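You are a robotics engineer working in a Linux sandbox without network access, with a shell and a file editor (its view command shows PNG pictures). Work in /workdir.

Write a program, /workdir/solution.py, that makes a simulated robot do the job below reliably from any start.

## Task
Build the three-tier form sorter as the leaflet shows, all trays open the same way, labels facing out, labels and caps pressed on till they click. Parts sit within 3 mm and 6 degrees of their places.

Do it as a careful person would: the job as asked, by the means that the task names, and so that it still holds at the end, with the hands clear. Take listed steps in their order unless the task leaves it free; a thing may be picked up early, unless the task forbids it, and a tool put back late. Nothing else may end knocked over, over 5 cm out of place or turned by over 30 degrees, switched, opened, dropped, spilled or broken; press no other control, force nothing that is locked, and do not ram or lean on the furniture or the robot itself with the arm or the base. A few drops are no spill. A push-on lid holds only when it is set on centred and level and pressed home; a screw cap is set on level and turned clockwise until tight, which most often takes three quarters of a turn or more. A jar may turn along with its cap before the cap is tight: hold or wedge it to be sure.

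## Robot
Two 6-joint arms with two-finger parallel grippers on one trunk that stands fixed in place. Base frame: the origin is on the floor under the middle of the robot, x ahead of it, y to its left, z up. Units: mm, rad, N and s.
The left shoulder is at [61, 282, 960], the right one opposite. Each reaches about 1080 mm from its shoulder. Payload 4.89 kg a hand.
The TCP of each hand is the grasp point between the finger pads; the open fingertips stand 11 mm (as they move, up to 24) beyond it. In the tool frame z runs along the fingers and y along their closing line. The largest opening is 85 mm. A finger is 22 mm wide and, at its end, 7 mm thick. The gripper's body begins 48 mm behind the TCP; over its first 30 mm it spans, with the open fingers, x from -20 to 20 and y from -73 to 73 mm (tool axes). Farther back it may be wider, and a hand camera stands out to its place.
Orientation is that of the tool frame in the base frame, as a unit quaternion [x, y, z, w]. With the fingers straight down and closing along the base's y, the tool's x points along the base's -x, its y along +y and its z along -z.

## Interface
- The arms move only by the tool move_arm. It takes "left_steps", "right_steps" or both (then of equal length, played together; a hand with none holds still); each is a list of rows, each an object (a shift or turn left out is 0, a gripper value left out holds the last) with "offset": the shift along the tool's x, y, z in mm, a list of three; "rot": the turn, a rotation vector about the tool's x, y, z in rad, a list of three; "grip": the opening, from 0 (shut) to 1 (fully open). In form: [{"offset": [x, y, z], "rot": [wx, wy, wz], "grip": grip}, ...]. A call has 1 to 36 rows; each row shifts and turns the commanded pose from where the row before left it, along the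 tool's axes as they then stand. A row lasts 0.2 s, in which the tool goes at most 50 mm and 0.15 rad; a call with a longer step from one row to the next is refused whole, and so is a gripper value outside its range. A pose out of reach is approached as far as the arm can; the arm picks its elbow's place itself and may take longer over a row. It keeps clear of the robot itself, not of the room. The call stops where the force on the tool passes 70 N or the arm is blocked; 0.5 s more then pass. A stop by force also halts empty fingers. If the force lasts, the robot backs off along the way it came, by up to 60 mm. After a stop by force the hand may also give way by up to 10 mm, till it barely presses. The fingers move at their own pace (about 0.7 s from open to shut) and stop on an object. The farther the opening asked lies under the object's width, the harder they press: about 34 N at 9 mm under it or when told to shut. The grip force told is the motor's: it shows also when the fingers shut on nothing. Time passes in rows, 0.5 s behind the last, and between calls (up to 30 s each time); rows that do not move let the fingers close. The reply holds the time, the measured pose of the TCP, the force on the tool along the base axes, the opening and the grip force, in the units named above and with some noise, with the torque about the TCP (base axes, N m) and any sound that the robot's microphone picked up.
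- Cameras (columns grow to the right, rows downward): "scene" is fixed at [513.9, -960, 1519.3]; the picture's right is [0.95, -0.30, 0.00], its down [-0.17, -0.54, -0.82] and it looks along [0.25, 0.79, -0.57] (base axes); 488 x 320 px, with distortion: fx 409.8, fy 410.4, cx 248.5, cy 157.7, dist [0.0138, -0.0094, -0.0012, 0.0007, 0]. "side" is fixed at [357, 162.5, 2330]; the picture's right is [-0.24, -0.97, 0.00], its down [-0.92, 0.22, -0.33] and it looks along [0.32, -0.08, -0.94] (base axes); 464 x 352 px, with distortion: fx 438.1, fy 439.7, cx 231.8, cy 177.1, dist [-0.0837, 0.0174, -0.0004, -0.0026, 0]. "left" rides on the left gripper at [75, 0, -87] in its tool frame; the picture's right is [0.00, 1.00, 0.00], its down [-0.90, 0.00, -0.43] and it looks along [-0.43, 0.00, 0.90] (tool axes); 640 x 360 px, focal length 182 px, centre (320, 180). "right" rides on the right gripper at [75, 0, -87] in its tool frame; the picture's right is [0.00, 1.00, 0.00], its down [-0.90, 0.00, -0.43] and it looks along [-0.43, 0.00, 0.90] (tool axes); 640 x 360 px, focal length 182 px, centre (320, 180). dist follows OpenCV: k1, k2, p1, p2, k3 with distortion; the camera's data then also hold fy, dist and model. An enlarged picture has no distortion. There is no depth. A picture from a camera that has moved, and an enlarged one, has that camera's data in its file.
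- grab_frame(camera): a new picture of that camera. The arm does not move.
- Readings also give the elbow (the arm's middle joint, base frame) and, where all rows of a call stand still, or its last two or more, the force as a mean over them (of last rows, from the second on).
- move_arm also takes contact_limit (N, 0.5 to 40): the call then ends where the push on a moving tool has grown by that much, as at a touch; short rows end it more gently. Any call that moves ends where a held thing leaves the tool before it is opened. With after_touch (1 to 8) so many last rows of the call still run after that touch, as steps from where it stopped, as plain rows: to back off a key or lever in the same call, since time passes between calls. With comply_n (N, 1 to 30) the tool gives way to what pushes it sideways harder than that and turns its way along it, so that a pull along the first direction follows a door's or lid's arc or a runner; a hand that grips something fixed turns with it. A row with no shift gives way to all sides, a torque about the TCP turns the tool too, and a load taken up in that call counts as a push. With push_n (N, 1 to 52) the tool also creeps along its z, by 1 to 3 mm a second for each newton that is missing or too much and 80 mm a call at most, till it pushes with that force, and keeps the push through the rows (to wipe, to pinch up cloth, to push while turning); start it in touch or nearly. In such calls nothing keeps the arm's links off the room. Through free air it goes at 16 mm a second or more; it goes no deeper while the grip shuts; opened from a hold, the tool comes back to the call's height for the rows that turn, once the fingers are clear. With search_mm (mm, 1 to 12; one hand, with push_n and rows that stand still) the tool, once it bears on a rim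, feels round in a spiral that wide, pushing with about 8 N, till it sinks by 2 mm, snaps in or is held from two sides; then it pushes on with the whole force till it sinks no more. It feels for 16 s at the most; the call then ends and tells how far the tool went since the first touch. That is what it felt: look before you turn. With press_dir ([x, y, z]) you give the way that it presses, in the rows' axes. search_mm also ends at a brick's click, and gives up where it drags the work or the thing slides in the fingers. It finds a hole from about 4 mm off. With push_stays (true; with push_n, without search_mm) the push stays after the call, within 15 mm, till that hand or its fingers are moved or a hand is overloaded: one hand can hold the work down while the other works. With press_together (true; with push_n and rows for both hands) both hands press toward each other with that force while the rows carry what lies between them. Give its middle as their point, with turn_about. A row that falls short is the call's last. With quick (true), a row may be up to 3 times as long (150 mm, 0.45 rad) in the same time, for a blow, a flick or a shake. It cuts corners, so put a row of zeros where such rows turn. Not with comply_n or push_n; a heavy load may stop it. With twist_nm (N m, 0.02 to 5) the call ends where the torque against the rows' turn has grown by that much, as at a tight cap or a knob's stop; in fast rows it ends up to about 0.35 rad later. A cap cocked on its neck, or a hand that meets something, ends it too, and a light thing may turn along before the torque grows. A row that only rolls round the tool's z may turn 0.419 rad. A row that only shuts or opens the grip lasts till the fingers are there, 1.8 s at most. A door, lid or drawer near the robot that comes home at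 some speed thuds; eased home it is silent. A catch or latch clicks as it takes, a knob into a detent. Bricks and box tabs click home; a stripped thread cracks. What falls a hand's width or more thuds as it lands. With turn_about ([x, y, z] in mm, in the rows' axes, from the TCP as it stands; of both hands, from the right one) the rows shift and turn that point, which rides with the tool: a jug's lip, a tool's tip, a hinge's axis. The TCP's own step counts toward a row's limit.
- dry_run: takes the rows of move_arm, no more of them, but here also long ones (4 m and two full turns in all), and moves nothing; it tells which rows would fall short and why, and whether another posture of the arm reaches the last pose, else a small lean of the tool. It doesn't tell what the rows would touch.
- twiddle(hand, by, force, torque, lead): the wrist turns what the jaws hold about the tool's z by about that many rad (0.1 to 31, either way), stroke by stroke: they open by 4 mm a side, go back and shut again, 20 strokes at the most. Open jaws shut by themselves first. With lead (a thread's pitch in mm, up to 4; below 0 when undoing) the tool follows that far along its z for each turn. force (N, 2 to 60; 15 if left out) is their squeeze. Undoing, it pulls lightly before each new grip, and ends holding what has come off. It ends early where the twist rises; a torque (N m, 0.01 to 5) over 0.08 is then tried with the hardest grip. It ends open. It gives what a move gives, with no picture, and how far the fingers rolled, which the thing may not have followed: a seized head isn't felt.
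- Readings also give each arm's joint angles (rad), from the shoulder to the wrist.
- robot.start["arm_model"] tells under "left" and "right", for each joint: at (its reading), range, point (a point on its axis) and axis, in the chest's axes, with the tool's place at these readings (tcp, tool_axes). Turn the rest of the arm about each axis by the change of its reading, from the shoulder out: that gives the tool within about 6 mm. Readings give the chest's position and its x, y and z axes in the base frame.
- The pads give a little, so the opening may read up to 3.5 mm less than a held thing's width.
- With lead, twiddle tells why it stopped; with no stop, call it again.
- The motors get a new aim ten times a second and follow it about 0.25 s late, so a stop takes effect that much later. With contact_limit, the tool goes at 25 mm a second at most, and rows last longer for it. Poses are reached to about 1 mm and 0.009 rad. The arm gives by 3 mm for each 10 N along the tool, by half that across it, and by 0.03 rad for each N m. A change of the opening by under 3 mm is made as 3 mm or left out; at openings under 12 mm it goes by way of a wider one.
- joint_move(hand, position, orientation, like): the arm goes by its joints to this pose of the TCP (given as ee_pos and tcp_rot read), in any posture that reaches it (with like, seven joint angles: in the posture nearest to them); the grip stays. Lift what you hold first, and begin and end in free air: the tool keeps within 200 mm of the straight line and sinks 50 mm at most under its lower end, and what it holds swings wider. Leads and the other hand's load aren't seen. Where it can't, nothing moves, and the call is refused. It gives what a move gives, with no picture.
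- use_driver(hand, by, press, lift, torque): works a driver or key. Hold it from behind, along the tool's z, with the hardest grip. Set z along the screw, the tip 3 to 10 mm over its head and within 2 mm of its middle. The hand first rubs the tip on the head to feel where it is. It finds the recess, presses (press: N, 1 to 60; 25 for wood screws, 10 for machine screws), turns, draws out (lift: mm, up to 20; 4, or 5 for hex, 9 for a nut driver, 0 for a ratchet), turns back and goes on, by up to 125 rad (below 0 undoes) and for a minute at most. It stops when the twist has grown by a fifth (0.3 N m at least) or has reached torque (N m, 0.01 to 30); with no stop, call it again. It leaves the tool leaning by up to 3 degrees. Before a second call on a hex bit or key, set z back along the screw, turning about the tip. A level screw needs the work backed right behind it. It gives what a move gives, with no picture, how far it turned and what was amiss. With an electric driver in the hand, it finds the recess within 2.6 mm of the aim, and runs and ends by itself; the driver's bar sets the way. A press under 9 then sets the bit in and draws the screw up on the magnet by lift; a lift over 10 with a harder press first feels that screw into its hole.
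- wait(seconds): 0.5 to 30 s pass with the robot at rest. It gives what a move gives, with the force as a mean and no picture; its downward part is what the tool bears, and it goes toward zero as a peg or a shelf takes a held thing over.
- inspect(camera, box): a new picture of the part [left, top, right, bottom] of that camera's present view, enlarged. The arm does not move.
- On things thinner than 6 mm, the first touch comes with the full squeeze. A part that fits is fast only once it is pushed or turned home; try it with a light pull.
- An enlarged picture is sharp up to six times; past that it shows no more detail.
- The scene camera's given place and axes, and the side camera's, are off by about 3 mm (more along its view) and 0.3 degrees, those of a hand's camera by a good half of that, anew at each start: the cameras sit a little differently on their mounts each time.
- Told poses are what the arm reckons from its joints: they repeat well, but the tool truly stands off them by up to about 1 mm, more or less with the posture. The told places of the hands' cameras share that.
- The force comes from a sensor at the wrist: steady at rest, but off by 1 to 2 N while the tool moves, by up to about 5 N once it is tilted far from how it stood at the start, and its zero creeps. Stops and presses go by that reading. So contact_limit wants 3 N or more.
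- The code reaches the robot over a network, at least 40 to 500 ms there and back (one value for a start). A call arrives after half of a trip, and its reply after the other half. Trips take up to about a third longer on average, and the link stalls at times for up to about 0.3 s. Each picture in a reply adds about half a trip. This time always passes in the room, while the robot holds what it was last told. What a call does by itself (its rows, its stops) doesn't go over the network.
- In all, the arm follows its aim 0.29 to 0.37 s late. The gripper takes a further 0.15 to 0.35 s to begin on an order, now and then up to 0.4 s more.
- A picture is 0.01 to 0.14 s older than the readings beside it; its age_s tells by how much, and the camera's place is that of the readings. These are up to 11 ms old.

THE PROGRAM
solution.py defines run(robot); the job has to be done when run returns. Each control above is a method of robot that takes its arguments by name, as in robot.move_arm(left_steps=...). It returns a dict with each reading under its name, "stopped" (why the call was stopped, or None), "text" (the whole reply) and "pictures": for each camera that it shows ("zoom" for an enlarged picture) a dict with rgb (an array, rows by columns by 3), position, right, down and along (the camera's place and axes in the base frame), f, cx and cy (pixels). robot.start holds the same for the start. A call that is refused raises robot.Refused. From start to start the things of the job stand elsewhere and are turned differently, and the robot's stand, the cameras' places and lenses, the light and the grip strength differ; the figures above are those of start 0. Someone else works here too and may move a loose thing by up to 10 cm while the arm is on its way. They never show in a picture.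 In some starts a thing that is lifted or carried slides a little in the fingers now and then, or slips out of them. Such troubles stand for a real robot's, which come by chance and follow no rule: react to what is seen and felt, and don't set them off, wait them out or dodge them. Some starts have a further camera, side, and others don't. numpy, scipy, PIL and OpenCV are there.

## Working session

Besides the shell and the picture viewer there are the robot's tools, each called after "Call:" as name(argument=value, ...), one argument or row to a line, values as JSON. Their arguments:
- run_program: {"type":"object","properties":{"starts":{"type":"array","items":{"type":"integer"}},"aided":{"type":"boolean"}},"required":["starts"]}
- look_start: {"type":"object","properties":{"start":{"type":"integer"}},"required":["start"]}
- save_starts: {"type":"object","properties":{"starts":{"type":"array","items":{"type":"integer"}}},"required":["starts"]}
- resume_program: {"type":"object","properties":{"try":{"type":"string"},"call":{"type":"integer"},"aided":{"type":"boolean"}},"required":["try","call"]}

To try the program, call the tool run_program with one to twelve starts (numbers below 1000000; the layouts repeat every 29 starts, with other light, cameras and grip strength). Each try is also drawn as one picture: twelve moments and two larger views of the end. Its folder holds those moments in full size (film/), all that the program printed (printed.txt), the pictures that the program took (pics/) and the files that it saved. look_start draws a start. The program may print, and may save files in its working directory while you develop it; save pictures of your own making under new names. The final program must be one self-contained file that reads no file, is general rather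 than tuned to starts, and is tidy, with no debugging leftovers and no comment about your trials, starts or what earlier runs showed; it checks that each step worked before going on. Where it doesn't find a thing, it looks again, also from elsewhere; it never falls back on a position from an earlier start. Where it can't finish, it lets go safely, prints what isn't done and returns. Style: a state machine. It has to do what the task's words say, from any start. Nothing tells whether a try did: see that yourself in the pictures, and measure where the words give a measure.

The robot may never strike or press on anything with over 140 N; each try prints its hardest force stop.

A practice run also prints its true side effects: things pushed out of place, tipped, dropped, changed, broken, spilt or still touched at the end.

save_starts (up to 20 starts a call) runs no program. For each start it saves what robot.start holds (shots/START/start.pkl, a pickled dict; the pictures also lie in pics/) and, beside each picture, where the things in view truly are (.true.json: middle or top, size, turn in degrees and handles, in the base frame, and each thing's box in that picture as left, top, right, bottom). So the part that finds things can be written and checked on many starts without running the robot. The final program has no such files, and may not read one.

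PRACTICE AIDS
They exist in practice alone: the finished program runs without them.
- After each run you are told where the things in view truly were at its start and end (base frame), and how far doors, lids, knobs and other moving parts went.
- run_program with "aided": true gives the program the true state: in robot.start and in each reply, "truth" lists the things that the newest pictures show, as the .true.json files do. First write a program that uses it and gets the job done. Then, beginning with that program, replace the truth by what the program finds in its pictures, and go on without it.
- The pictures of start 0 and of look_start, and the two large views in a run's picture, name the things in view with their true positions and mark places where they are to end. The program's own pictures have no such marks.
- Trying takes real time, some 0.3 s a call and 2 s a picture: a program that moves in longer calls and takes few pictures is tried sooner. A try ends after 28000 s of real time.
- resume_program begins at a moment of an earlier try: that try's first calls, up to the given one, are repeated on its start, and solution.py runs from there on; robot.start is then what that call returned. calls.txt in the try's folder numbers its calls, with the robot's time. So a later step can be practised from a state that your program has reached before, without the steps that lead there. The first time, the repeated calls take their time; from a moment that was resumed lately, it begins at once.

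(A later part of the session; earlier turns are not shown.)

```bash
cd /workdir && cat dev/f_find.py
```

```text
# ---------------------------------------------------- finding things in views

DEBUG = False
LEAFLET = np.array([(0, -213, 0), (0, 213, 0), (0, 213, 303), (0, -213, 303)], float)
LEAFLET_LEAN = 0.52


def level_grid(origin, xs, ys, z):
    x, y = np.meshgrid(xs, ys, indexing="ij")
    return apply(origin, np.stack([x, y, np.full(x.shape, float(z))], -1))


def find_table(views, level):
    """The frame at the table's front left corner, x toward the back."""
    grid = level_grid(np.eye(4), np.arange(300, 1300, 4), np.arange(-1000, 1100, 4), level)
    wood = sum(view.shows("wood", grid) for view in views) > 0
    labels, _ = ndimage.label(ndimage.binary_opening(wood, iterations=2))
    top = labels == np.bincount(labels[labels > 0], minlength=1).argmax()
    if not 20000 < top.sum() < 90000:
        raise Setback("the table's top is not seen")
    rim = grid[top & ~ndimage.binary_erosion(top)]

    def straightest(direction, sign):
        along = sign * rim @ direction
        counts, bins = np.histogram(along, np.arange(along.max() - 150, along.max() + 4, 2))
        counts = np.convolve(counts, np.ones(3), "same")
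        return counts.max(), sign * (bins[counts.argmax()] + 1)

    yaw = max(np.arange(-0.35, 0.35, 0.003), key=lambda a: straightest(turn(Z * a)[:, 0], -1)[0])
    R = turn(Z * yaw)
    return frame(R @ (straightest(R[:, 0], -1)[1], straightest(R[:, 1], 1)[1], level), R)


def paper_edge(views, table, depths, length):
    """The frame on the table where wood gives way to paper along a line of this length."""
    xs, ys = np.arange(depths[0] - 90, depths[1] + 90, 3.0), np.arange(-1190, -10, 3.0)
    grid = level_grid(table, xs, ys, 0)
    paper = np.ones(grid.shape[:2], np.float32)
    for view in views:
        tone = view.read(view.tone, view.project(grid))
        pale = np.clip(1 - (tone[..., 0] - tone[..., 2]) / view.warmth, 0, 0.7)
        paper = np.where(view.sees(grid.reshape(-1, 3)).reshape(paper.shape), np.minimum(paper, pale), paper)
    rise = np.maximum(np.roll(paper, -3, 0) - np.roll(paper, 3, 0), 0) * (np.roll(paper, -3, 0) < 1)
    best = (0.0,)
    for yaw in np.arange(-0.3, 0.3, 0.015):
        along = np.arange(-length / 2, length / 2, 9.0)
        line = np.rint(np.outer(along, (-math.sin(yaw), math.cos(yaw))) / 3).astype(int)
        worth = sum(np.roll(rise, -step, (0, 1)) for step in line)[30:-30]
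        i, j = np.unravel_index(worth.argmax(), worth.shape)
        best = max(best, (worth[i, j], xs[i + 30], ys[j], yaw))
    return table @ flat_frame(best[1], best[2], 0, best[3])


def find_backdrop(views, table, depth):
    """The wall, the leaflet that leans behind this depth, and the boxes behind it, as bodies."""
    foot = paper_edge(views, table, (depth, depth + 150), np.ptp(LEAFLET[:, 1]))
    leaflet = fit(Shape(paths=[LEAFLET], pitch=8), foot @ frame(R=turn(Y * LEAFLET_LEAN)), views,
                  (5, 22, 0, 0, 0, 0.02), axes=foot[:3, :3]).pose
    behind = (inverse(table) @ foot)[0, 3] + 60
    boxes = (inverse(table) @ paper_edge(views, table, (behind, behind + 160), 300))[0, 3]
    return [(Shape([[(-900, 900), (0, 100), (-700, 1500)]], pitch=5000), table),
            (Shape([np.column_stack([LEAFLET[0] - 4, LEAFLET[2] + (150, 4, 8)])], pitch=1000), leaflet),
            (Shape([[(boxes - 12, 800), (-1200, 0), (0, 260)]], pitch=5000), table)]


def fit_tray(part, guess, views, spread, bodies=()):
    """The better of the two ways round in which a level tray may stand."""
    fits = [fit(part.shape, guess @ frame(R=turn(Z * angle)), views, spread, bodies)
            for angle in (0, np.pi)]
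    return max(fits, key=lambda found: found.share)


def find_tray(part, views, level):
    """A level tray whose floor lies near this height."""
    grid = level_grid(np.eye(4), np.arange(400, 1300, 3), np.arange(-900, 900, 3), level + 22)
    best = Fit(None, 0.0, 0)
    for view in views:
        labels, count = ndimage.label(ndimage.binary_opening(view.shows(part.colour, grid), iterations=3))
        for label in range(1, count + 1):
            cells = grid[labels == label][:, :2].astype(np.float32)
            if not 20000 < 9 * len(cells) < 75000:
                continue
            (x, y), (length, width), angle = cv2.minAreaRect(cells)
            guess = flat_frame(x, y, level, math.radians(angle + (90 if width > length else 0)))
            rough = fit(part.shape, guess, views, (14, 14, 1, 0, 0, 0.1))
            found = fit_tray(part, rough.pose, views, (3, 3, 0.3, 0, 0, 0.02))
            best = max(best, found, key=lambda each: each.share)
    return best.pose if best.share > 0.35 else None


def find_rack(views, table, middle, side):
    """The packing board on one side of the base tray, by the risers that stand in its rail."""
    level = table[2, 3] + RAIL_TOP + 42
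    tops = np.array([view.on_level(uv, level) for view in views
                     for uv in view.blobs("pale", level, 0, 25, 260)]).reshape(-1, 3)
    across = side * (tops - middle) @ table[:3, 1]
    tops = tops[(across > 200) & (across < 560)]
    best, guess = 0.0, None
    for top, slot, yaw in itertools.product(tops, RAIL_RISERS, np.arange(-0.3, 0.3, 0.015)):
        along = turn(Z * yaw) @ table[:3, 0]
        places = top + np.outer(np.array(RAIL_RISERS) - slot, along)
        near = np.exp(-((places[:, None] - tops) ** 2).sum(2) / 50).sum(1)
        if np.sqrt(near).sum() > best:
            best = np.sqrt(near).sum()
            guess = flat_frame(*(top - slot * along)[:2], table[2, 3], yaw + yaw_of(table))
    return guess if best > 2.6 else None


def grain(size):
    """How much coarser than for a small part the search for a thing of this size may be."""
    return max(1.0, size / 36)


class Silhouette:
    """The patch of a colour near a point as one view has it, on a plane of small cells."""

    effort = 0, 14

    def __init__(self, view, colour, point, size, bodies, convex):
        self.eye, self.depth = view.eye, np.linalg.norm(point - view.eye)
        self.axes = axes_from(point - view.eye, view.camera[:3, 1])
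        self.cell = grain(size)
        self.half = int(size / self.cell + 14)
        steps = self.cell * np.arange(-self.half, self.half + 1.0)
        plane = level_grid(frame(point, self.axes), steps, steps, 0)
        uv = view.project(plane)
        blocked = ~view.sees(view.on_level(uv, point[2] + 2).reshape(-1, 3), bodies).reshape(uv.shape[:2])
        mask = ndimage.binary_opening(view.shows(colour, plane) & ~blocked, iterations=1 if convex else 2)
        labels, count = ndimage.label(mask)
        weight = np.exp(-(steps[:, None] ** 2 + steps ** 2) / size ** 2)
        self.area, self.middle = 0, point
        if count:
            mask = labels == 1 + np.argmax(ndimage.sum(weight, labels, range(1, count + 1)))
            if convex:
                hull = cv2.convexHull(np.argwhere(mask)[:, ::-1].astype(np.int32))
                mask = cv2.fillConvexPoly(np.zeros(mask.shape, np.uint8), hull, 1) > 0
            mask = ndimage.binary_fill_holes(mask)
            self.area, self.middle = mask.sum(), plane[mask].mean(0)
        around = ndimage.binary_dilation(mask, iterations=9) & ~ndimage.binary_dilation(mask, iterations=3)
        self.worth = np.zeros(mask.shape, np.float32)
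        if self.area and (around & ~blocked).any():
            tone = view.read(view.tone, uv)
            tone = tone + 1.2 * (tone - tone.mean(2, keepdims=True))
            own = np.median(tone[ndimage.binary_erosion(mask, iterations=2) | (mask & (self.area < 150))], 0)
            contrast = np.median(tone[around & ~blocked], 0) - own
            worth = np.clip((0.42 - (tone - own) @ contrast / (contrast @ contrast + 1e-3)) / 0.15, -1, 1)
            worth = np.where(ndimage.binary_dilation(mask, iterations=3), worth, np.minimum(worth, 0))
            core = ndimage.binary_erosion(ndimage.binary_dilation(mask, iterations=3), iterations=5)
            worth = np.where(mask if convex else core, 1.0, worth) * ~blocked
            self.worth[:] = worth.T / max(worth[worth > 0].sum(), 80)

    def scores(self, shape, poses):
        """How well the shape covers the patch and no more, in each of the poses."""
        corners = []
        for piece in shape.pieces:
            v = (placed(poses, piece) - self.eye) @ self.axes
            cells = self.depth / self.cell * v[..., :2] / v[..., 2:] + self.half
            corners.append(np.rint(16 * cells).astype(np.int32))
        scores = []
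        for candidate in zip(*corners):
            canvas = np.zeros_like(self.worth)
            for points in candidate:
                cv2.fillConvexPoly(canvas, cv2.convexHull(points), 1.0, cv2.LINE_4, 4)
            scores.append(np.vdot(canvas, self.worth))
        return np.array(scores)


class Edges:
    """The edges in one view that no known body accounts for, as a field of doubled directions."""

    effort = -4, 80

    def __init__(self, view, point, size, bodies):
        self.view, scale = view, view.scale(point)
        tone = view.tone + 1.7 * (view.tone - view.tone.mean(2, keepdims=True))
        tone = cv2.GaussianBlur(tone, (0, 0), 0.3 * scale)
        down, right = np.gradient(tone, axis=(0, 1))
        field = ((down - 1j * right) ** 2).mean(2)
        field /= np.abs(field) + EDGE ** 2
        grid = np.stack(np.meshgrid(np.arange(4, view.width, 8), np.arange(4, view.height, 8)), -1)
        free = in_sight(view.eye + 150 * view.rays(grid.reshape(-1, 2)), view.eye, view.blockers)
        free = cv2.erode(free.reshape(grid.shape[:2]).astype(np.uint8), None)
        free = cv2.resize(free, (view.width, view.height))
        for shape, pose in bodies:
            lines = shape.outline(apply(inverse(pose), view.eye))
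            lines = lines[view.sees(apply(pose, lines[:, 0]), [body for body in bodies if body[1] is not pose])]
            ends = view.project(apply(pose, lines[:, :1] + lines[:, 1:] * [[-4], [4]]))
            cv2.polylines(free, list(np.rint(ends).astype(np.int32)), False, 0, int(1 + 3.5 * scale))
        field = (np.dstack([field.real, field.imag]) * free[..., None]).astype(np.float32)
        self.field = cv2.GaussianBlur(field, (0, 0), 1.1 * grain(size) * scale)
        self.density = cv2.GaussianBlur(np.linalg.norm(field, axis=2) ** 2, (0, 0), 0.3 * size * scale)

    def wealth(self, points):
        """How rich in such edges the picture is round each point."""
        uv = self.view.project(points)
        return self.view.read(self.density, uv) * self.view.inside(uv)

    def scores(self, shape, poses):
        """How well the shape's lines lie on the edges, in each of the poses."""
        scores = []
        for first in range(0, len(poses), 3000):
            points, along = shape.sketches(poses[first:first + 3000], self.view.eye)
            uv = self.view.project(points)
            way = unit(self.view.project(points + along) - uv)
            field = self.view.read(self.field, uv)
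            match = field[..., 0] * (2 * way[..., 0] ** 2 - 1) + field[..., 1] * 2 * way.prod(-1)
            scores.append((match * self.view.inside(uv)).mean(1))
        return 1.6 * np.concatenate(scores)


def crossing(outlines, point):
    """Where the rays through the middles of the patches meet."""
    A, b = 0.01 * np.eye(3), 0.01 * point
    for outline in outlines:
        ray = unit(outline.middle - outline.eye)
        across = np.eye(3) - np.outer(ray, ray)
        A, b = A + across, b + across @ outline.eye
    return np.linalg.solve(A, b)


def unlike(shape, poses, count, least):
    """The places in the list of the first poses whose turns set the shape apart by the least."""
    chosen = []
    for k, pose in enumerate(poses):
        points = (np.vstack(shape.pieces) - shape.middle) @ pose[:3, :3].T
        if all(shape.distance(points @ poses[j][:3, :3] + shape.middle).max() > least * grain(shape.size)
               for j in chosen):
            chosen.append(k)
            if len(chosen) == count:
                break
    return chosen


def likely_poses(shape, poses, play, clues, bodies, count):
    """Those of the poses that suit the clues best, each moved within the play to suit them."""
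    def suiting(poses):
        return np.mean([clue.scores(shape, poses) for clue in clues], 0)

    def worth(poses):
        sunk = -clearance(placed(poses, np.vstack(shape.pieces)), 0.0, bodies, 2.0)
        return suiting(poses) - 0.02 * np.maximum(sunk - 1.5, 0)

    rng = np.random.default_rng(2)
    poses = poses[np.argsort(-suiting(poses))[:300]]
    poses = poses[np.argsort(-worth(poses))]
    poses = poses[unlike(shape, poses, 2 * count, 3.0)]
    first, trials = clues[0].effort
    for width in 0.8 ** np.arange(first, 9):
        step = rng.normal(size=(len(poses), trials, 6)) * width * play
        step[:, 0] = 0
        tried = np.repeat(poses, trials, 0)
        tried[:, :3, 3] += step[..., :3].reshape(-1, 3)
        tried[:, :3, :3] = turn(step[..., 3:].reshape(-1, 3)) @ tried[:, :3, :3]
        poses = tried[trials * np.arange(len(poses)) + worth(tried).reshape(-1, trials).argmax(1)]
    poses = poses[np.argsort(-worth(poses))]
    return poses[unlike(shape, poses, count, 1.8)]


def lying_poses(kind, spots, step):
    """A kind's poses at rest on each of the spots, turned round in steps."""
    turned = np.array([flat_frame(0, 0, 0, yaw) @ rest for rest in kind.rests
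                       for yaw in np.arange(0, kind.period, step / math.sqrt(grain(kind.shape.size)))])
    poses = np.tile(turned, (len(spots), 1, 1))
    poses[:, :3, 3] += np.repeat(spots, len(turned), 0)
    return poses


def play_of(shape, flat):
    """How far a guess at a lying or leaning pose may be off."""
    shift, angle = 2 * grain(shape.size), 0.12
    return np.array((shift, shift, 0.4, 0.01, 0.01, angle) if flat else (shift,) * 3 + (angle,) * 3)


def prominence(shape, poses, clues):
    """How much better the shape suits the edges in each pose than one length before and behind it."""
    extent = shape.most - shape.least
    length = extent * (extent == extent.max())
    return np.mean([sum(weight * clue.scores(shape, poses @ frame(way * length))
                        for way, weight in ((0, 1), (-1, -0.5), (1, -0.5))) for clue in clues], 0)


def spot_by_edges(part, spots, views, bodies):
    """The likeliest poses, each with its merit, of a part that lies over any of the spots."""
    shape = part.shape
    clues = [Edges(view, spots.mean(0), shape.size, bodies) for view in views]
    if shape.size > 50:
        spots = np.vstack([spots + lift * Z for lift in (0, 12, 24, 34)])
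    spots = spots[np.argsort(-sum(clue.wealth(spots + 5 * Z) for clue in clues))[:2000]]
    poses = lying_poses(part.kind, spots, 0.17)
    poses = poses[np.argsort(-sum(clue.scores(shape, poses) for clue in clues))[:8000]]
    scores, found = prominence(shape, poses, clues), []
    for _ in range(5):
        pose = poses[scores.argmax()]
        scores[np.linalg.norm(poses[:, :3, 3] - pose[:3, 3], axis=1) < 0.7 * shape.size] = -9
        pose = likely_poses(shape, pose[None], play_of(shape, False), clues, bodies, 1)[0]
        pose, share, _ = fit(shape, pose, views, play_of(shape, False) / 2, bodies)
        found.append((share + 2 * prominence(shape, pose[None], clues)[0], pose))
    return sorted(found, key=lambda each: -each[0])


Guess = collections.namedtuple("Guess", "pose merit margin flat")


def identify(part, point, spots, views, bodies, by_colour):
    """How a loose part near the point lies, over one of the spots; a Guess, or None.

    It is told by its patch of colour or else by its edges alone. The margin tells by how much the
    merit beats that of any quite different pose.
    """
    shape, reach = part.shape, 0.0 if by_colour else 0.55 * part.shape.size
    for _ in range(2 if by_colour else 0):
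        clues = [Silhouette(view, part.colour, point, shape.size, bodies, not shape.round)
                 for view in views if view.sees(point[None])[0]]
        clues = [clue for clue in clues if clue.area > 80]
        if len(clues) < 2:
            return None
        point = crossing(clues, point)
    if not len(spots):
        return None
    if not by_colour:
        clues = [Edges(view, point, shape.size, bodies) for view in views]
    away = np.linalg.norm(spots[:, :2] - point[:2], axis=1)
    lying = lying_poses(part.kind, spots[away <= away.min() + 1.3 * reach], 0.15)
    turns = Rotation.random(500 if by_colour else 40000, random_state=2).as_matrix()
    leaning = np.tile(np.eye(4), (len(turns), 1, 1))
    leaning[:, :3, :3] = turns
    leaning[:, :3, 3] = point - turns @ shape.middle + np.random.default_rng(2).normal(0, reach / 2, (len(turns), 3))
    guesses = []
    for poses, flat, count in [(lying, True, 4), (leaning, False, 6)] + [(lying, False, 3)] * (not by_colour):
        play = play_of(shape, flat)
        for pose in likely_poses(shape, poses, play, clues, bodies, count):
            found = fit(shape, fit(shape, pose, views, play, bodies).pose, views, play / 2, bodies)
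            suits = np.mean([clue.scores(shape, found.pose[None]) for clue in clues] if by_colour
                            else prominence(shape, found.pose[None], clues))
            gap = abs(clearance(apply(found.pose, np.vstack([*shape.pieces, shape.points]))[None], 0.0, bodies, 4.0)[0])
            merit = found.share + 2 * suits + 0.08 * flat - 0.04 * max(gap - 1.5, 0)
            guesses.append(Guess(found.pose, merit, 0.0, flat))
    guesses.sort(key=lambda guess: -guess.merit)
    rivals = unlike(shape, [guess.pose for guess in guesses], 2, 4.5)[1:]
    if DEBUG: print('     ', ' '.join(f"[{r.merit:.2f} {'F' if r.flat else ''} t{np.degrees(angle_between(r.pose[:3,2],Z)):.0f}]" for r in guesses[:6]))
    return guesses[0]._replace(margin=guesses[0].merit - (guesses[rivals[0]].merit if rivals else 0))


def label_facing(part, pose, views, bodies):
    """The label's pose with the slot down and the window in front, or None if these aren't seen."""
    def facing(normal, points):
        for view in views:
            frontal = unit(view.eye - pose[:3, 3]) @ pose[:3, :3] @ normal
            if frontal > 0.28 and view.sees(points.reshape(-1, 3), bodies).mean() > 0.9:
                yield view, frontal

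    slot = window = 0.0
    ys = np.arange(-24, 25, 3)
    for sign in (-1, 1):
        grid = level_grid(pose, np.arange(-3, 4), ys, sign * part.shape.most[2])
        for view, frontal in facing(sign * Z, grid):
            tone = view.read(view.tone, view.project(grid)).max(2)
            darker = np.median(tone[:, np.abs(ys) > 19], 1) - np.median(tone[:, np.abs(ys) < 13], 1)
            slot += sign * frontal * np.clip(darker.max() - 0.11, -0.09, 0.3)
        pane = apply(pose, [(6 * sign, y, z) for y in range(-20, 21, 4) for z in (-4, 0, 4)])
        for view, _ in facing(sign * X, pane):
            window += sign * (0.55 - view.shows(part.colour, pane).mean())
    if abs(slot) < 0.06 or abs(window) < 0.2:
        return None
    x, z = -np.sign(window), -np.sign(slot)
    return pose @ frame(R=np.diag([x, x * z, z]))


def clearance(points, radii, bodies, enough=60.0):
    """For each set of balls (n, m, 3), the least gap to the bodies, up to `enough`."""
    gaps = np.full(points.shape[:2], enough)
    radii = np.broadcast_to(radii, gaps.shape)
    low, high = points.min((0, 1)) - radii.max() - enough, points.max((0, 1)) + radii.max() + enough
    for shape, pose in bodies:
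        middle = apply(pose, shape.middle)
        extent = np.abs(pose[:3, :3]) @ (shape.most - shape.middle)
        if (middle + extent < low).any() or (middle - extent > high).any():
            continue
        near = points[..., 2] - radii < middle[2] + extent[2] + enough
        local = apply(inverse(pose), points[near])
        close = (np.abs(local - shape.middle) - (shape.most - shape.middle)).max(1) < radii[near] + enough
        near[near] = close
        gaps[near] = np.minimum(gaps[near], shape.distance(local[close]) - radii[near])
    return gaps.min(1)


def open_spots(bodies, point, radius, pitch):
    """Points in a grid round a point, each on the topmost surface of the bodies there."""
    half = int(radius)
    heights = np.zeros((2 * half + 1, 2 * half + 1), np.float32)
    pieces = [apply(pose, piece) for shape, pose in bodies for piece in shape.pieces]
    for piece in sorted(pieces, key=lambda piece: piece[:, 2].max()):
        corners = np.rint(piece[:, :2] - point[:2] + half).astype(np.int32)
        cv2.fillConvexPoly(heights, cv2.convexHull(corners), float(piece[:, 2].max()))
    rows, columns = np.nonzero(heights)
    wanted = ((rows - half) % pitch == 0) & ((columns - half) % pitch == 0)
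    return np.column_stack([columns - half + point[0], rows - half + point[1], heights[rows, columns]])[wanted]
```

```bash
cd /workdir && cat dev/g_arm.py dev/h_bench.py
```

```text
# ---------------------------------------------------------------- the arms

ROW_SHIFT, ROW_TURN = 45.0, 0.14


def paced(leg, tail):
    """Poses along a leg, one for each row, so that the tool starts and stops gently."""
    gaps = [gap_between(a, b) for a, b in zip(leg, leg[1:])]
    lengths = np.cumsum([0] + [max(d / ROW_SHIFT, a / ROW_TURN, 1e-9) for d, a in gaps])
    for count in itertools.count(1):
        k = np.arange(count)
        steps = np.minimum(0.97, 0.35 * np.minimum(k + 1, count - k))
        if steps.sum() >= lengths[-1]:
            break
    marks = np.cumsum(steps) * lengths[-1] / steps.sum()
    if tail and lengths[-1] - np.append(0, marks)[-2] > 0.13:
        marks = np.insert(marks, -1, marks[-1] - 0.06)
    places = np.interp(marks, lengths, np.arange(len(leg)))
    return [blend(leg[i], leg[i + 1], place - i)
            for place, i in zip(places, np.minimum(places.astype(int), len(leg) - 2))]


class Arm:
    """One arm with its gripper and camera, and what it holds."""

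    def __init__(self, robot, hand):
        self.robot, self.hand = robot, hand
        self.kinematics = Kinematics(robot.start, hand)
        self.load = self.hold = self.grasp = None
        self.clicked = False
        self.gains = np.ones(3)
        self._read(robot.start)
        self.mount = inverse(self.pose) @ told_camera(robot.start["pictures"][hand])
        self.trim = np.eye(4)

    def _read(self, reply):
        self.pose = frame(reply[self.hand + "_ee_pos"],
                          Rotation.from_quat(reply[self.hand + "_tcp_rot"]).as_matrix())
        self.opening = reply[self.hand + "_gripper_width"]
        self.force = np.array(reply[self.hand + "_wrist_force"], float)
        heard = str(reply.get("heard", ""))
        self.clicked |= "snap" in heard or "click" in heard
        if self.load is not None:
            self.load.pose = self.pose @ inverse(self.hold)

    def _run(self, rows, **options):
        """Plays the rows; tells why they stopped, if they did."""
        for first in range(0, len(rows), 36):
            reply = self.robot.move_arm(**{self.hand + "_steps": rows[first:first + 36]}, **options)
            self._read(reply)
            if reply["stopped"]:
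                return reply["stopped"]
        return None

    def _rows(self, legs, tail):
        poses = [self.pose] + [pose for leg in legs for pose in paced(leg, tail and leg is legs[-1])]
        steps = [inverse(a) @ b for a, b in zip(poses, poses[1:])]
        return [{"offset": step[:3, 3].tolist(), "rot": rotvec(step[:3, :3]).tolist()} for step in steps]

    def travel(self, legs, opening=None):
        """Follows a route through free air, setting the fingers on its last leg."""
        rows = self._rows(legs, True)
        if opening is not None:
            rows[-min(len(rows), 6)]["grip"] = opening / 85
        stopped, goal = self._run(rows), legs[-1][-1]
        if not stopped and gap_between(self.pose, goal)[0] > 2:
            stopped = self._run(self._rows([[self.pose, goal]], True))
        distance, angle = gap_between(self.pose, goal)
        if stopped or distance > 6 or angle > 0.06:
            raise Setback(f"the {self.hand} arm fell short: {stopped}")

    def go(self, pose):
        self.travel([[self.pose, pose]])

    def feel(self, pose, limit):
        """Goes slowly to the pose; tells whether something was touched on the way."""
        stopped = self._run(self._rows([[self.pose, pose]], False), contact_limit=limit)
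        if stopped and "left the tool" in stopped:
            raise Setback(f"the {self.hand} arm fell short: {stopped}")
        return bool(stopped)

    def grip(self, opening):
        self._run([{"grip": min(opening / 85, 1.0)}])

    def rise(self, by):
        """Goes straight up, as far as the arm reaches."""
        poses = np.array([shifted(self.pose, Z * height) for height in np.linspace(by, 1, 8)])
        self.go(poses[np.argmax(self.kinematics.solve(poses)[1] > 0.02)])

    def push(self, force, rows, slide=(0, 0, 0), **options):
        """Pushes straight down with this force for so many rows, sliding so far meanwhile."""
        row = {"offset": (np.array(slide) @ self.pose[:3, :3] / rows).tolist()}
        return self._run([row] * rows, push_n=force, press_dir=(-self.pose[2, :3]).tolist(), **options)

    def camera(self, poses):
        return poses @ self.mount @ self.trim

    def glimpse(self, poses, points):
        """Where points lie in the camera's whole picture, for tool poses (n, 4, 4)."""
        picture, camera = self.robot.start["pictures"][self.hand], self.camera(poses)
        v = (np.reshape(points, (-1, 3)) - camera[..., None, :3, 3]) @ camera[..., :3, :3]
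        return (picture["cx"], picture["cy"]) + picture["f"] * v[..., :2] / np.maximum(v[..., 2:], 1.0)

    def picture(self, point=None, radius=0.0):
        """The whole picture, or the enlarged part of it that shows a ball round the point."""
        if point is None:
            picture = self.robot.grab_frame(camera=self.hand)["pictures"][self.hand]
        else:
            size = np.array(self.robot.start["pictures"][self.hand]["rgb"].shape[1::-1], float)
            axes = self.camera(self.pose)[:3, :3].T
            uv = self.glimpse(self.pose, point + radius * np.vstack([axes, -axes]))
            half = size * np.clip((np.ptp(uv, axis=0) / size).max(), 1 / 6, 1) / 2
            middle = np.clip((uv.min(0) + uv.max(0)) / 2, half, size - half)
            box = np.append(middle - half, middle + half).tolist()
            picture = self.robot.inspect(camera=self.hand, box=box)["pictures"]["zoom"]
        self.pose = told_camera(picture) @ inverse(self.mount)
        return dict(picture, rgb=np.asarray(picture["rgb"])[..., :3] * self.gains)

    def calibrate(self):
        """Finds how the camera truly sits and its colour cast, by how it sees the open fingers."""
        views = [View(self.picture(apply(self.pose, (0, y, 5)), 14), self.mount) for y in (-45, 45)]
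        found = fit(finger_lines(self.opening), np.eye(4), views, [4.5] * 3 + [0.004] * 3,
                    about=self.mount[:3, 3])
        if found.share < 0.7:
            raise Setback(f"the {self.hand} camera does not show its fingers")
        self.trim = inverse(self.mount) @ inverse(found.pose) @ self.mount
        plate = np.array([(11, y, z) for y in (44.5, 46, 47.5) for z in range(-8, 5)], float)
        grey = np.exp(np.median([view.read(view.tone, view.project(apply(found.pose, plate * (1, side, 1))))
                                 for view, side in zip(views, (-1, 1))], (0, 1))) - 14
        self.gains = self.gains * np.clip(grey.mean() / grey, 0.75, 1.33)
        note("gains", self.hand, (100 * self.gains).round(), found.share)

    def hand_balls(self):
        """Balls in the tool frame that fill the hand and its load."""
        balls = hand_balls(round(min(self.opening, 85)))
        if self.load is None:
            return balls
        points = self.load.shape.points
        points = apply(inverse(self.hold), points[::1 + len(points) // 70])
        return np.vstack([balls, np.column_stack([points, np.zeros(len(points))])])

    def posture(self, poses):
        """Joint angles for tool poses, and the room left; there is none where the camera meets the forearm."""
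        q, room = self.kinematics.solve(poses)
        _, at = self.kinematics.links(q)
        camera = placed(poses, np.array([CAMERA_BALL[:3]]))[:, 0] - at["end"]
        along = unit(at["elbow"] - at["end"])
        off = camera - along * np.maximum((camera * along).sum(1, keepdims=True), 0)
        return q, np.minimum(room, (np.linalg.norm(off, axis=1) - CAMERA_BALL[3] - 52) / 100)

    def link_balls(self, q):
        """Middles (n, m, 3) and radii of balls that fill the arm for joint angles (n, 6)."""
        _, at = self.kinematics.links(q)
        lateral, n, e, z = self.kinematics.lateral, at["n"], at["e"], at["z"]
        outward = n * self.kinematics.side
        rods = [(self.kinematics.base + lateral[1] * n, at["elbow"] + lateral[1] * n, 65, 6),
                (at["elbow"] + 10 * outward, at["elbow"] + lateral[1] * n, 70, 3),
                (at["elbow"] + lateral[3] * n, at["end"] + lateral[3] * n, 55, 9),
                (at["end"] + 8 * outward, at["bend"], 55, 4),
                (at["bend"] - 20 * e, at["centre"], 55, 3),
                (at["centre"] - 20 * z, at["centre"] + 150 * z, 53, 4)]
        middles = [a + share * (b - a) for a, b, _, count in rods for share in np.linspace(0, 1, count)]
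        return np.stack(middles, 1), np.repeat([rod[2] for rod in rods], [rod[3] for rod in rods])


# ------------------------------------------------- what is known of the bench

TABLE_HEIGHT = 740.0
COLOURS = ("blue", "green", "red")
Step = collections.namedtuple("Step", "name choices support seat")


@functools.lru_cache(maxsize=None)
def lump(radius):
    """Stands in for a thing that has only been sighted."""
    return Shape(rods=[(0, 0, -10, max(12, radius / 2.6), radius, radius)], pitch=100)


class Bench:
    """The table, what stands fast on it, the parts of the kit, and the steps of the leaflet."""

    def __init__(self):
        kinds = make_kinds()
        self.trays = [Part(f"{colour} tray", kinds["top tray" if colour == "red" else "tray"], colour)
                      for colour in COLOURS]
        self.labels = [Part(f"{colour} label", kinds["label"], colour) for colour in COLOURS]
        self.risers = [Part("riser", kinds["riser"], "pale") for _ in range(8)]
        self.caps = [Part("cap", kinds["cap"], "black") for _ in range(4)]
        self.divider = Part("divider", kinds["divider"], "pale")
        self.parts = [*self.trays, *self.labels, *self.risers, *self.caps, self.divider]
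        self.table = None
        self.ground, self.backdrop = [], []
        self.steps = list(self._leaflet())

    def _leaflet(self):
        """The steps in their order. A seat is given in the frame of the base tray."""
        corners = [f"{'rear' if x > 0 else 'front'} {'left' if y > 0 else 'right'}" for x, y in HOLES]
        for tier, (tray, label) in enumerate(zip(self.trays, self.labels)):
            floor = tier * TIER
            if tier > 0:
                yield Step(tray.name, [tray], self.trays[tier - 1], frame(Z * floor))
            if tier == 2:
                yield Step("divider", [self.divider], tray, frame((GUIDE_X, 0, floor + 23)))
            yield Step(label.name, [label], tray, frame((-115.5, 0, floor + 26)))
            name, choices, height = ("cap", self.caps, 7) if tier == 2 else ("riser", self.risers, 20)
            for corner, (x, y) in zip(corners, HOLES):
                yield Step(f"{corner} {name} on the {tray.name}", choices, tray,
                           frame((x, y, floor + TRAY_HEIGHT + height)))

    def things(self, *without):
        return [part for part in self.parts if part.pose is not None and part not in without]

    def solids(self, *without):
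        """The bodies whose shapes and places are known well."""
        return self.ground + [(part.shape, part.pose) for part in self.things(*without) if part.sure]

    def obstacles(self, *without):
        """All that a hand has to keep clear of."""
        lumps = [(lump(round(part.shape.size)), part.pose) for part in self.things(*without) if not part.sure]
        return self.solids(*without) + self.backdrop + lumps

    def surface(self, eye, ray):
        """Where a ray first meets a known surface, or None."""
        points = eye + np.arange(40, 1200, 1.5)[:, None] * ray
        solid = clearance(points[:, None], 0.0, self.solids(), 1.0) < 0
        return points[solid.argmax()] if solid.any() else None

    def by_colour(self, part, points):
        """Whether the part would stand out by its colour at each of these points."""
        tray = self.trays[self.labels.index(part)] if part in self.labels else None
        if tray is None or tray.pose is None:
            return np.full(len(points), part.colour != "pale")
        return (np.abs(apply(inverse(tray.pose), points) - 18 * Z) > (130, 96, 34)).any(1)

    def goal(self, step):
        return self.trays[0].pose @ step.seat

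    def top_tray(self):
        return [tray for tray in self.trays if tray.seat is not None][-1]

    def move_tower(self, pose):
        """Takes a new pose of the topmost built-in tray for all that is built together."""
        base = flat_frame(*pose[:2, 3], TABLE_HEIGHT, yaw_of(pose))
        for part in self.parts:
            if part.seat is not None:
                part.pose = base @ part.seat

    def levels(self, points, *without):
        """The height of the topmost known surface at each of the points' places."""
        heights = np.arange(TABLE_HEIGHT + 230.5, TABLE_HEIGHT - 2, -1.0)
        column = points[:, None] * (1, 1, 0) + heights[:, None] * Z
        solid = clearance(column.reshape(-1, 1, 3), 0.0, self.solids(*without), 1.0) < 0
        solid = solid.reshape(len(points), -1)
        return np.where(solid.any(1), heights[solid.argmax(1)] + 0.5, 0.0)

    def settled(self, part, pose):
        """The pose with a round part's y axis level, and laid flat where it nearly lies flat."""
        R = pose[:3, :3]
        if part.shape.round and abs(R[2, 2]) < 0.995:
            R = axes_from(R[:, 2], np.cross(Z, R[:, 2]))
        up = np.abs(R[2]).argmax()
        flat = frame(pose[:3, 3], swing(R[:, up] * np.sign(R[2, up]), Z) @ R)
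        points = apply(flat, part.shape.points)
        drop = points[:, 2].min() - self.levels(pose[None, :3, 3], part)[0]
        if part.shape.size * math.acos(min(abs(R[2, up]), 1)) < 2.8 and abs(drop) < 2:
            return shifted(flat, -drop * Z)
        return frame(pose[:3, 3], R)

    def clearings(self, part):
        """Level places with room round them, where a small part can be laid down."""
        spots = level_grid(self.table, np.arange(48, 340, 24), np.arange(-1100, -99, 25), 0).reshape(-1, 3)
        ring = np.array([turn(Z * angle)[:, 0] for angle in np.arange(8) * np.pi / 4])
        spots[:, 2] = self.levels(spots, part)
        above = spots[:, None] + np.vstack([Z, Z + 22 * ring]) * (1, 1, 26)
        room = clearance(above, 0.0, self.obstacles(part))
        spots = spots[(room > 24) & (spots[:, 2] < TABLE_HEIGHT + 20)]
        round_about = self.levels((spots[:, None] + 38 * ring).reshape(-1, 3), part).reshape(-1, 8)
        spots = spots[(round_about == spots[:, 2:]).all(1)]
        for tray in self.things(part):
            if tray in self.trays and (tray.colour == part.colour or tray.seat is not None):
                spots = spots[(np.abs(apply(inverse(tray.pose), spots)[:, :2]) > (117, 83)).any(1)]
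        return spots
```

```bash
cd /workdir && cat dev/i_plan.py
```

```text
# ---------------------------------------------------------------- planning

Move = collections.namedtuple("Move", "arm pick hold width spare risk place final")
SPARE = 7
HEADROOM = 58.0
SLIDE = 18.0
REGRIP = 3.0
TOOL_AXES = np.array([turn(turn(Z * heading)[:, 0] * tilt) @ turn(Z * roll) @ DOWN
                      for tilt, count in ((0, 1), (0.3, 6), (0.6, 10), (0.9, 12))
                      for heading in np.arange(count) * 2 * np.pi / count
                      for roll in np.arange(12) * np.pi / 6])


def raised(poses, by):
    """Tool poses drawn back upward within the plane of their finger pads."""
    closing = poses[..., :3, 1]
    poses = poses.copy()
    poses[..., :3, 3] += by * unit(Z - closing * closing[..., 2:])
    return poses


class Planner:
    """Chooses holds, routes and places to look from."""

    def __init__(self, bench, arms):
        self.bench, self.arms = bench, arms
        self.misses = []

    def other(self, arm):
        return self.arms[1 - self.arms.index(arm)]

    def reach_costs(self, arm, tools, bodies):
        """How awkward each tool pose is for the arm; infinite where it can't stand or rise."""
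        q, room = arm.posture(tools)
        room = np.minimum(room, arm.posture(frame(Z * HEADROOM) @ tools)[1])
        costs = np.where(room > 0.04, 2 * np.exp(-np.maximum(room, 0) / 0.12), np.inf)
        able = np.isfinite(costs)
        if able.any():
            body = hand_balls(30)[hand_balls(30)[:, 3] > 14]
            above = np.hstack([placed(tools[able], body[:, :3]) + share * HEADROOM * Z for share in (0.5, 1)])
            gap = np.minimum(clearance(*arm.link_balls(q[able]), bodies, 30.0),
                             3 * clearance(above, np.tile(body[:, 3], 2) + 2, bodies, 10.0))
            across = np.maximum(-arm.kinematics.side * tools[able, 1, 3], 0) / 250
            costs[able] += np.where(gap > 0, 0.5 - gap / 60 + across, np.inf)
        return costs

    def hand_costs(self, tools, widths, bodies, spare, margin):
        """How cramped, steep and hard to watch each hold is, whichever arm takes it."""
        gaps = np.full(len(tools), -9.0)
        for width in np.unique(widths):
            balls = grip_balls(int(width), spare)
            near = np.flatnonzero((widths == width) & (tools[:, 2, 2] < -0.2))
            lowest = (tools[near, 2, :3] @ balls[:, :3].T - balls[:, 3]).min(1) + tools[near, 2, 3]
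            near = near[lowest > TABLE_HEIGHT + margin]
            if len(near):
                gaps[near] = clearance(placed(tools[near], balls[:, :3]), balls[:, 3], bodies, 10.0)
        tilt = np.arccos(np.clip(-tools[:, 2, 2], -1, 1))
        sight = np.arccos(np.clip(-tools[:, 2, :3] @ unit((-75, 0, 100)), -1, 1))
        costs = 2.5 * np.exp(-np.maximum(gaps, 0) / 2.5) + 0.8 * tilt ** 2 + (sight - 0.55) ** 2
        return np.where(gaps > margin, costs, np.inf)

    def hold_costs(self, kind, pose, holds, widths, bodies, spare=SPARE, margin=1.2):
        """The cost (arm, hold) of holding a part that lies so, and the tool's pose for each."""
        tools = ((pose @ kind.turns)[:, None] @ holds).reshape(-1, 4, 4)
        hand = self.hand_costs(tools, np.tile(np.rint(widths), len(kind.turns)), bodies, spare, margin)
        costs, able = np.full((len(self.arms), len(tools)), np.inf), np.isfinite(hand)
        if able.any():
            for row, arm in zip(costs, self.arms):
                row[able] = hand[able] + self.reach_costs(arm, tools[able], bodies)
        costs = costs.reshape(len(self.arms), len(kind.turns), len(holds))
        return costs.min(1), pose @ kind.turns[costs.argmin(1)] @ holds

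    def first_costs(self, part, pose, spare):
        """The cost (arm, hold) of each way to pick a part up, and the tool's pose for each."""
        kind = part.kind
        costs, picks = self.hold_costs(kind, pose, kind.holds, kind.widths, self.bench.obstacles(part), spare)
        for miss in self.misses:
            costs += 3 * (np.abs(picks - miss) < frame((6, 6, 6), 0.15) + 0.01).all((2, 3))
        return costs + kind.costs, picks

    def stages(self, part, rests):
        """Poses in which the part may be laid down to be taken anew."""
        spots, found = self.bench.clearings(part), []
        for y in (300, 60, -250) if len(spots) else ():
            spot = spots[np.hypot(spots[:, 0] - 620, 0.5 * (spots[:, 1] - y)).argmin()]
            found += [flat_frame(*spot, yaw) @ rest for rest in rests
                      for yaw in yaw_of(self.bench.table) + np.arange(12) * np.pi / 6]
        return found

    def plan(self, part, goal, fall=0.0):
        """The first move of the cheapest way to bring a part to its goal, or None.

        Where the direct way is poor, the part may be laid down and taken anew, several times over.
        It may then be let go so far above the surface as the fall says.
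        """
        kind, bodies = part.kind, self.bench.obstacles(part)
        first, picks = self.first_costs(part, part.pose, SPARE)
        last = to_go = self.hold_costs(kind, goal, kind.holds, kind.widths, bodies)[0]
        rests = [shifted(rest, fall * Z) for rest in kind.rests]
        stages = self.stages(part, rests) if (first + last).min() > 7 and part.shape.size < 100 else []
        if stages:
            costs = np.array([self.hold_costs(kind, stage, kind.holds, kind.widths, bodies)[0]
                              for stage in stages])
            for _ in range(3):
                onward = (costs + kind.costs + to_go).min((1, 2)) + REGRIP
                by_way = costs + onward[:, None, None]
                to_go = np.minimum(last, by_way.min(0))
        a, h = np.unravel_index((first + to_go).argmin(), first.shape)
        note("plan", part.name, first[a, h], to_go[a, h], (first + last).min(), kind.costs[h])
        if not np.isfinite(first[a, h] + to_go[a, h]):
            return None
        final = last[a, h] <= to_go[a, h]
        return Move(self.arms[a], picks[a, h], inverse(part.pose) @ picks[a, h], kind.widths[h], SPARE,
                    first[a, h], goal if final else stages[by_way[:, a, h].argmin()], final)

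    def fishing(self, part):
        """A rough move that only takes a part out into the open, or None.

        The fingers shut on it as it lies, so it may turn between them.
        """
        kind, middle, moves = part.kind, part.pose[:3, 3], []
        if part in self.bench.caps:
            options = [(frame(middle + Z), 17, 0.0)]
        else:
            options = [(frame(middle, turn(Z * skew) @ part.pose[:3, :3]), SPARE + round(35 * abs(skew)),
                        6 * abs(skew)) for skew in (0, -0.25, 0.25, -0.5, 0.5)]
        for pose, spare, penalty in options:
            costs, picks = self.first_costs(part, pose, spare)
            a, h = np.unravel_index((costs + kind.costs).argmin(), costs.shape)
            if np.isfinite(costs[a, h]):
                moves.append(Move(self.arms[a], picks[a, h], inverse(pose) @ picks[a, h], kind.widths[h],
                                  spare, costs[a, h] + penalty, None, False))
        note("fishing", part.name, *[move.risk for move in moves])
        return min(moves, key=lambda move: move.risk, default=None)

    def meeting(self, giver, goal):
        """How the other hand may take the giver's load over in the air: the giver's pose and a Move."""
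        part, taker = giver.load, self.other(giver)
        kind, bodies = part.kind, self.bench.obstacles(part)
        last = self.hold_costs(kind, goal, kind.holds, kind.widths, bodies)[0][self.arms.index(taker)]
        theirs, mine = hand_balls(round(giver.opening) + 10), hand_balls(30)
        best = (np.inf,)
        for h, flip in itertools.product(np.flatnonzero(np.isfinite(last)), kind.turns):
            hold = flip @ kind.holds[h]
            apart = np.linalg.norm(apply(hold, mine[:, :3])[:, None] - apply(giver.hold, theirs[:, :3]), axis=2)
            spread = angle_between(hold[:3, 2], giver.hold[:3, 2])
            if (apart - mine[:, 3:] - theirs[:, 3]).min() < 10 or spread < 1.1:
                continue
            R = axes_from(-Z, giver.kinematics.side * Y) @ axes_from(
                hold[:3, 2] + giver.hold[:3, 2], hold[:3, 2] - giver.hold[:3, 2]).T
            for back in (60, 140):
                pose = frame(self.bench.trays[0].pose[:3, 3] + (-back, 0, 270), R)
                cost = last[h] + kind.costs[h] + sum(self.reach_costs(arm, (pose @ grasp)[None], bodies)[0]
                                                     for arm, grasp in ((giver, giver.hold), (taker, hold)))
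                if cost < best[0]:
                    best = cost, pose @ giver.hold, Move(taker, pose @ hold, hold, kind.widths[h], 26, cost, goal, True)
        if not np.isfinite(best[0]):
            raise Setback(f"no way is found to hand the {part.name} over")
        return best[1:]

    def dragging(self, part):
        """How shut fingertips may bear on a cornered part and draw it out: arm, pose and way; or None."""
        bodies, middle = self.bench.obstacles(part), apply(part.pose, part.shape.middle)
        ways = np.array([turn(Z * angle)[:, 0] for angle in np.arange(16) * np.pi / 8])
        walls = [body for body in bodies if body[1] is not self.bench.table]
        room = sum(clearance((middle + step * ways + height * Z)[:, None], 0.0, walls, 12 + height)
                   for step in (8, 16, 30) for height in (0, 20, 100))
        way = ways[room.argmax()]
        for lead in (0, 4, 8):
            column = middle + np.arange(40, -1, -0.5)[:, None] * Z
            top = column[np.argmax(part.shape.distance(apply(inverse(part.pose), column)) < 0)]
            found = self.pressing(top + lead * way, bodies)
            if found is not None:
                return (*found, way)
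        return None

    def placing(self, arm, places):
        """The best of these places for the arm's load, turned as suits the hold; or None."""
        part, k = arm.load, self.arms.index(arm)
        bodies, best = self.bench.obstacles(part), (np.inf, None)
        for place in places:
            costs, tools = self.hold_costs(part.kind, place, arm.hold[None], [arm.opening], bodies, margin=-0.5)
            if costs[k, 0] < best[0]:
                best = costs[k, 0], tools[k, 0] @ inverse(arm.hold)
        return best[1]

    def laying(self, arm):
        """A pose in the open for the arm's load, leaning as it does now; or None."""
        part, balls = arm.load, arm.hand_balls()
        lowest = (apply(arm.pose, balls[:, :3])[:, 2] - balls[:, 3]).min()
        return self.placing(arm, self.stages(part, [frame(Z * (part.pose[2, 3] - lowest + 1), part.pose[:3, :3])]))

    def spare(self, tool, width, bodies, most):
        """How much wider than a part the fingers can stand at this pose."""
        spares = [spare for spare in (36, 24, 16, 11, SPARE) if spare <= most]
        gaps = [clearance(placed(tool[None], balls[:, :3]), balls[:, 3], bodies, 3.0)[0]
                for balls in (grip_balls(round(width), spare) for spare in spares)]
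        return next(spare for spare, gap in zip(spares, gaps) if gap >= gaps[-1] - 0.1)

    def gaps(self, arm, tools, balls):
        """The least gap of the arm, its hand and its load to all else, for each tool pose.

        A load wants more room below it, since it may slide down in the fingers.
        """
        q, room = arm.posture(tools)
        bodies, other = self.bench.obstacles(arm.load), self.other(arm)
        hand = placed(tools, balls[:, :3])
        links, radii = arm.link_balls(q)
        gaps = np.minimum(clearance(hand, balls[:, 3], bodies, 30.0), clearance(links, radii, bodies, 30.0) + 10)
        load = hand[:, balls[:, 3] == 0]
        if load.size:
            gaps = np.minimum(gaps, np.maximum(clearance(load - SLIDE * Z, 0.0, bodies, 30.0), 0) + 5)
        theirs, their_radii = other.link_balls(other.kinematics.solve(other.pose)[0])
        coarse = hand_balls(round(other.opening))[::4]
        theirs = np.vstack([theirs[0], apply(other.pose, coarse[:, :3])])
        their_radii = np.append(their_radii, coarse[:, 3] + 15)
        mine, radii = np.hstack([links, hand[:, ::3]]), np.append(radii, balls[::3, 3] + 10)
        apart = np.linalg.norm(mine[:, :, None] - theirs, axis=3) - radii[:, None] - their_radii
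        least = min(arm.posture(arm.pose[None])[1][0] - 0.02, 0.0)
        return np.where(room > least, np.minimum(gaps, apart.min((1, 2))), -100.0)

    def legs(self, arm, A, B):
        """The straight way from one pose to another, if the arm can follow it, else the joints' way."""
        distance, angle = gap_between(A, B)
        shares = np.linspace(0, 1, 2 + int(max(distance / 15, angle / 0.06)))
        straight = np.array([blend(A, B, share) for share in shares])
        q, room = arm.kinematics.solve(straight)
        if room.min() >= min(room[0], room[-1], 0.1) - 0.02 and np.abs(np.diff(q, axis=0)).max() < 0.2:
            return straight
        shares = np.linspace(0, 1, 2 + int(np.abs(q[-1] - q[0]).sum() / 0.05))
        curved = arm.kinematics.links(q[0] + shares[:, None] * (q[-1] - q[0]))[0]
        curved[0], curved[-1] = A, B
        return curved

    def route(self, arm, goal, opening=None):
        """Legs from where the arm stands to the goal that keep clear of all that is known."""
        start, balls = arm.pose, arm.hand_balls()
        if opening is not None:
            balls = np.vstack([balls, hand_balls(round(opening))])
        ends = np.maximum(self.gaps(arm, np.array([start, goal]), balls), (-25, 0))
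        best, margin = None, -3.0
        for ways in self._ways(arm, start, goal):
            if len(ways) > 2 and arm.kinematics.solve(ways[1:-1])[1].min() < 0.02:
                continue
            legs = [self.legs(arm, a, b) for a, b in zip(ways, ways[1:])]
            tools = np.concatenate(legs)
            away = [np.linalg.norm(tools[:, :3, 3] - end[:3, 3], axis=1) for end in (start, goal)]
            needed = np.minimum(18, np.minimum(ends[0] + 0.15 * away[0], ends[1] + 0.15 * away[1]) - 1)
            gaps = self.gaps(arm, tools[1:], balls)
            worst = (np.where(gaps > 10, np.maximum(gaps - needed[1:], -2), gaps - needed[1:])).min()
            if worst >= 0:
                return legs
            if worst > margin:
                best, margin = legs, worst
        if best is None:
            raise Setback(f"the {arm.hand} arm finds no free way")
        return best

    def _ways(self, arm, start, goal):
        """Corners for routes, the likeliest first."""
        def over(pose, level, back):
            inward = unit((arm.kinematics.base - pose[:3, 3]) * (1, 1, 0))
            return shifted(pose, max(level - pose[2, 3], 0) * Z + back * inward)

        yield [start, goal]
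        low = min(start[2, 3], goal[2, 3])
        for back in (0, 45, 110):
            for level in low + np.array([45, 90, 140, 200, 260, 330]):
                lifted = [over(pose, level, back * (level > pose[2, 3])) for pose in (start, goal)]
                yield [start] + [up for up, end in zip(lifted, (start, goal)) if up[2, 3] > end[2, 3]] + [goal]
        for level in (0, 80, 160):
            for y in (200, 330, 60):
                middle = frame((520, arm.kinematics.side * y, TABLE_HEIGHT + 330), blend(start, goal, 0.5)[:3, :3])
                yield [start, over(start, start[2, 3] + level + 1, 0.3 * level), middle,
                       over(goal, goal[2, 3] + level + 1, 0.3 * level), goal]

    def vantage(self, arm, point, distance, merit, bodies):
        """A tool pose whose camera shows the point, from a direction that has merit; or None."""
        ways = np.array([turn(Z * heading) @ (math.sin(slant), 0, math.cos(slant))
                         for slant, count in ((0, 1), (0.3, 8), (0.6, 16), (0.85, 16))
                         for heading in np.arange(count) * 2 * np.pi / count])
        worth = np.array([merit(way) if in_sight(point[None], point + 400 * way, bodies)[0] else -np.inf
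                          for way in ways])
        camera = arm.camera(np.eye(4))
        sight = -(ways @ TOOL_AXES) @ camera[:3, :3]
        across, down = (sight[..., k] / np.maximum(sight[..., 2], 1e-3) for k in (0, 1))
        axes, way = np.nonzero((np.abs(across) < 0.8) & (down > -0.65) & (down < -0.08) & np.isfinite(worth))
        tools = np.tile(np.eye(4), (len(way), 1, 1))
        tools[:, :3, :3] = TOOL_AXES[axes]
        tools[:, :3, 3] = point + distance * ways[way] - TOOL_AXES[axes] @ camera[:3, 3]
        q, room = arm.kinematics.solve(tools)
        effort = np.abs(q - arm.kinematics.solve(arm.pose)[0]).max(1, initial=0)
        order = np.argsort(0.25 * effort + 0.15 * np.abs(across[axes, way]) - worth[way])
        order = order[room[order] > 0.1]
        for first in range(0, min(len(order), 600), 60):
            batch = tools[order[first:first + 60]]
            free = self.gaps(arm, batch, arm.hand_balls()) > 20
            if free.any():
                return batch[free.argmax()]
        return None

    def pressing(self, point, bodies):
        """The arm and the pose with which shut fingertips best bear on a point from above, or None."""
        R = np.array([turn(Z * heading) @ turn(X * tilt) @ DOWN for heading in np.arange(24) * np.pi / 12
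                      for tilt in (0, -0.2, 0.2, -0.35, 0.35, -0.5, 0.5, -0.65, 0.65, -0.8, 0.8)])
        tips = np.column_stack([np.zeros(len(R)), -6 * np.sign(R[:, 2, 1].round(3)), np.full(len(R), finger_tip(0))])
        tools, balls = np.tile(np.eye(4), (len(R), 1, 1)), hand_balls(0)
        tools[:, :3, :3], tools[:, :3, 3] = R, point - np.einsum("nij,nj->ni", R, tips)
        gaps = clearance(placed(tools, balls[:, :3]), balls[:, 3], bodies, 12.0)
        cramp = np.where(gaps > 1.5, 2 - gaps / 6, np.inf) + 3 * (1 - R[:, 2, 2] ** 2)
        costs = np.array([cramp + self.reach_costs(arm, tools, bodies) + np.linalg.norm(arm.pose[:3, 3] - point) / 800
                          + 0.1 * np.abs(arm.kinematics.solve(tools)[0] - arm.kinematics.solve(arm.pose)[0]).max(1)
                          for arm in self.arms])
        a, k = np.unravel_index(costs.argmin(), costs.shape)
        return (self.arms[a], tools[k]) if np.isfinite(costs[a, k]) else None
```

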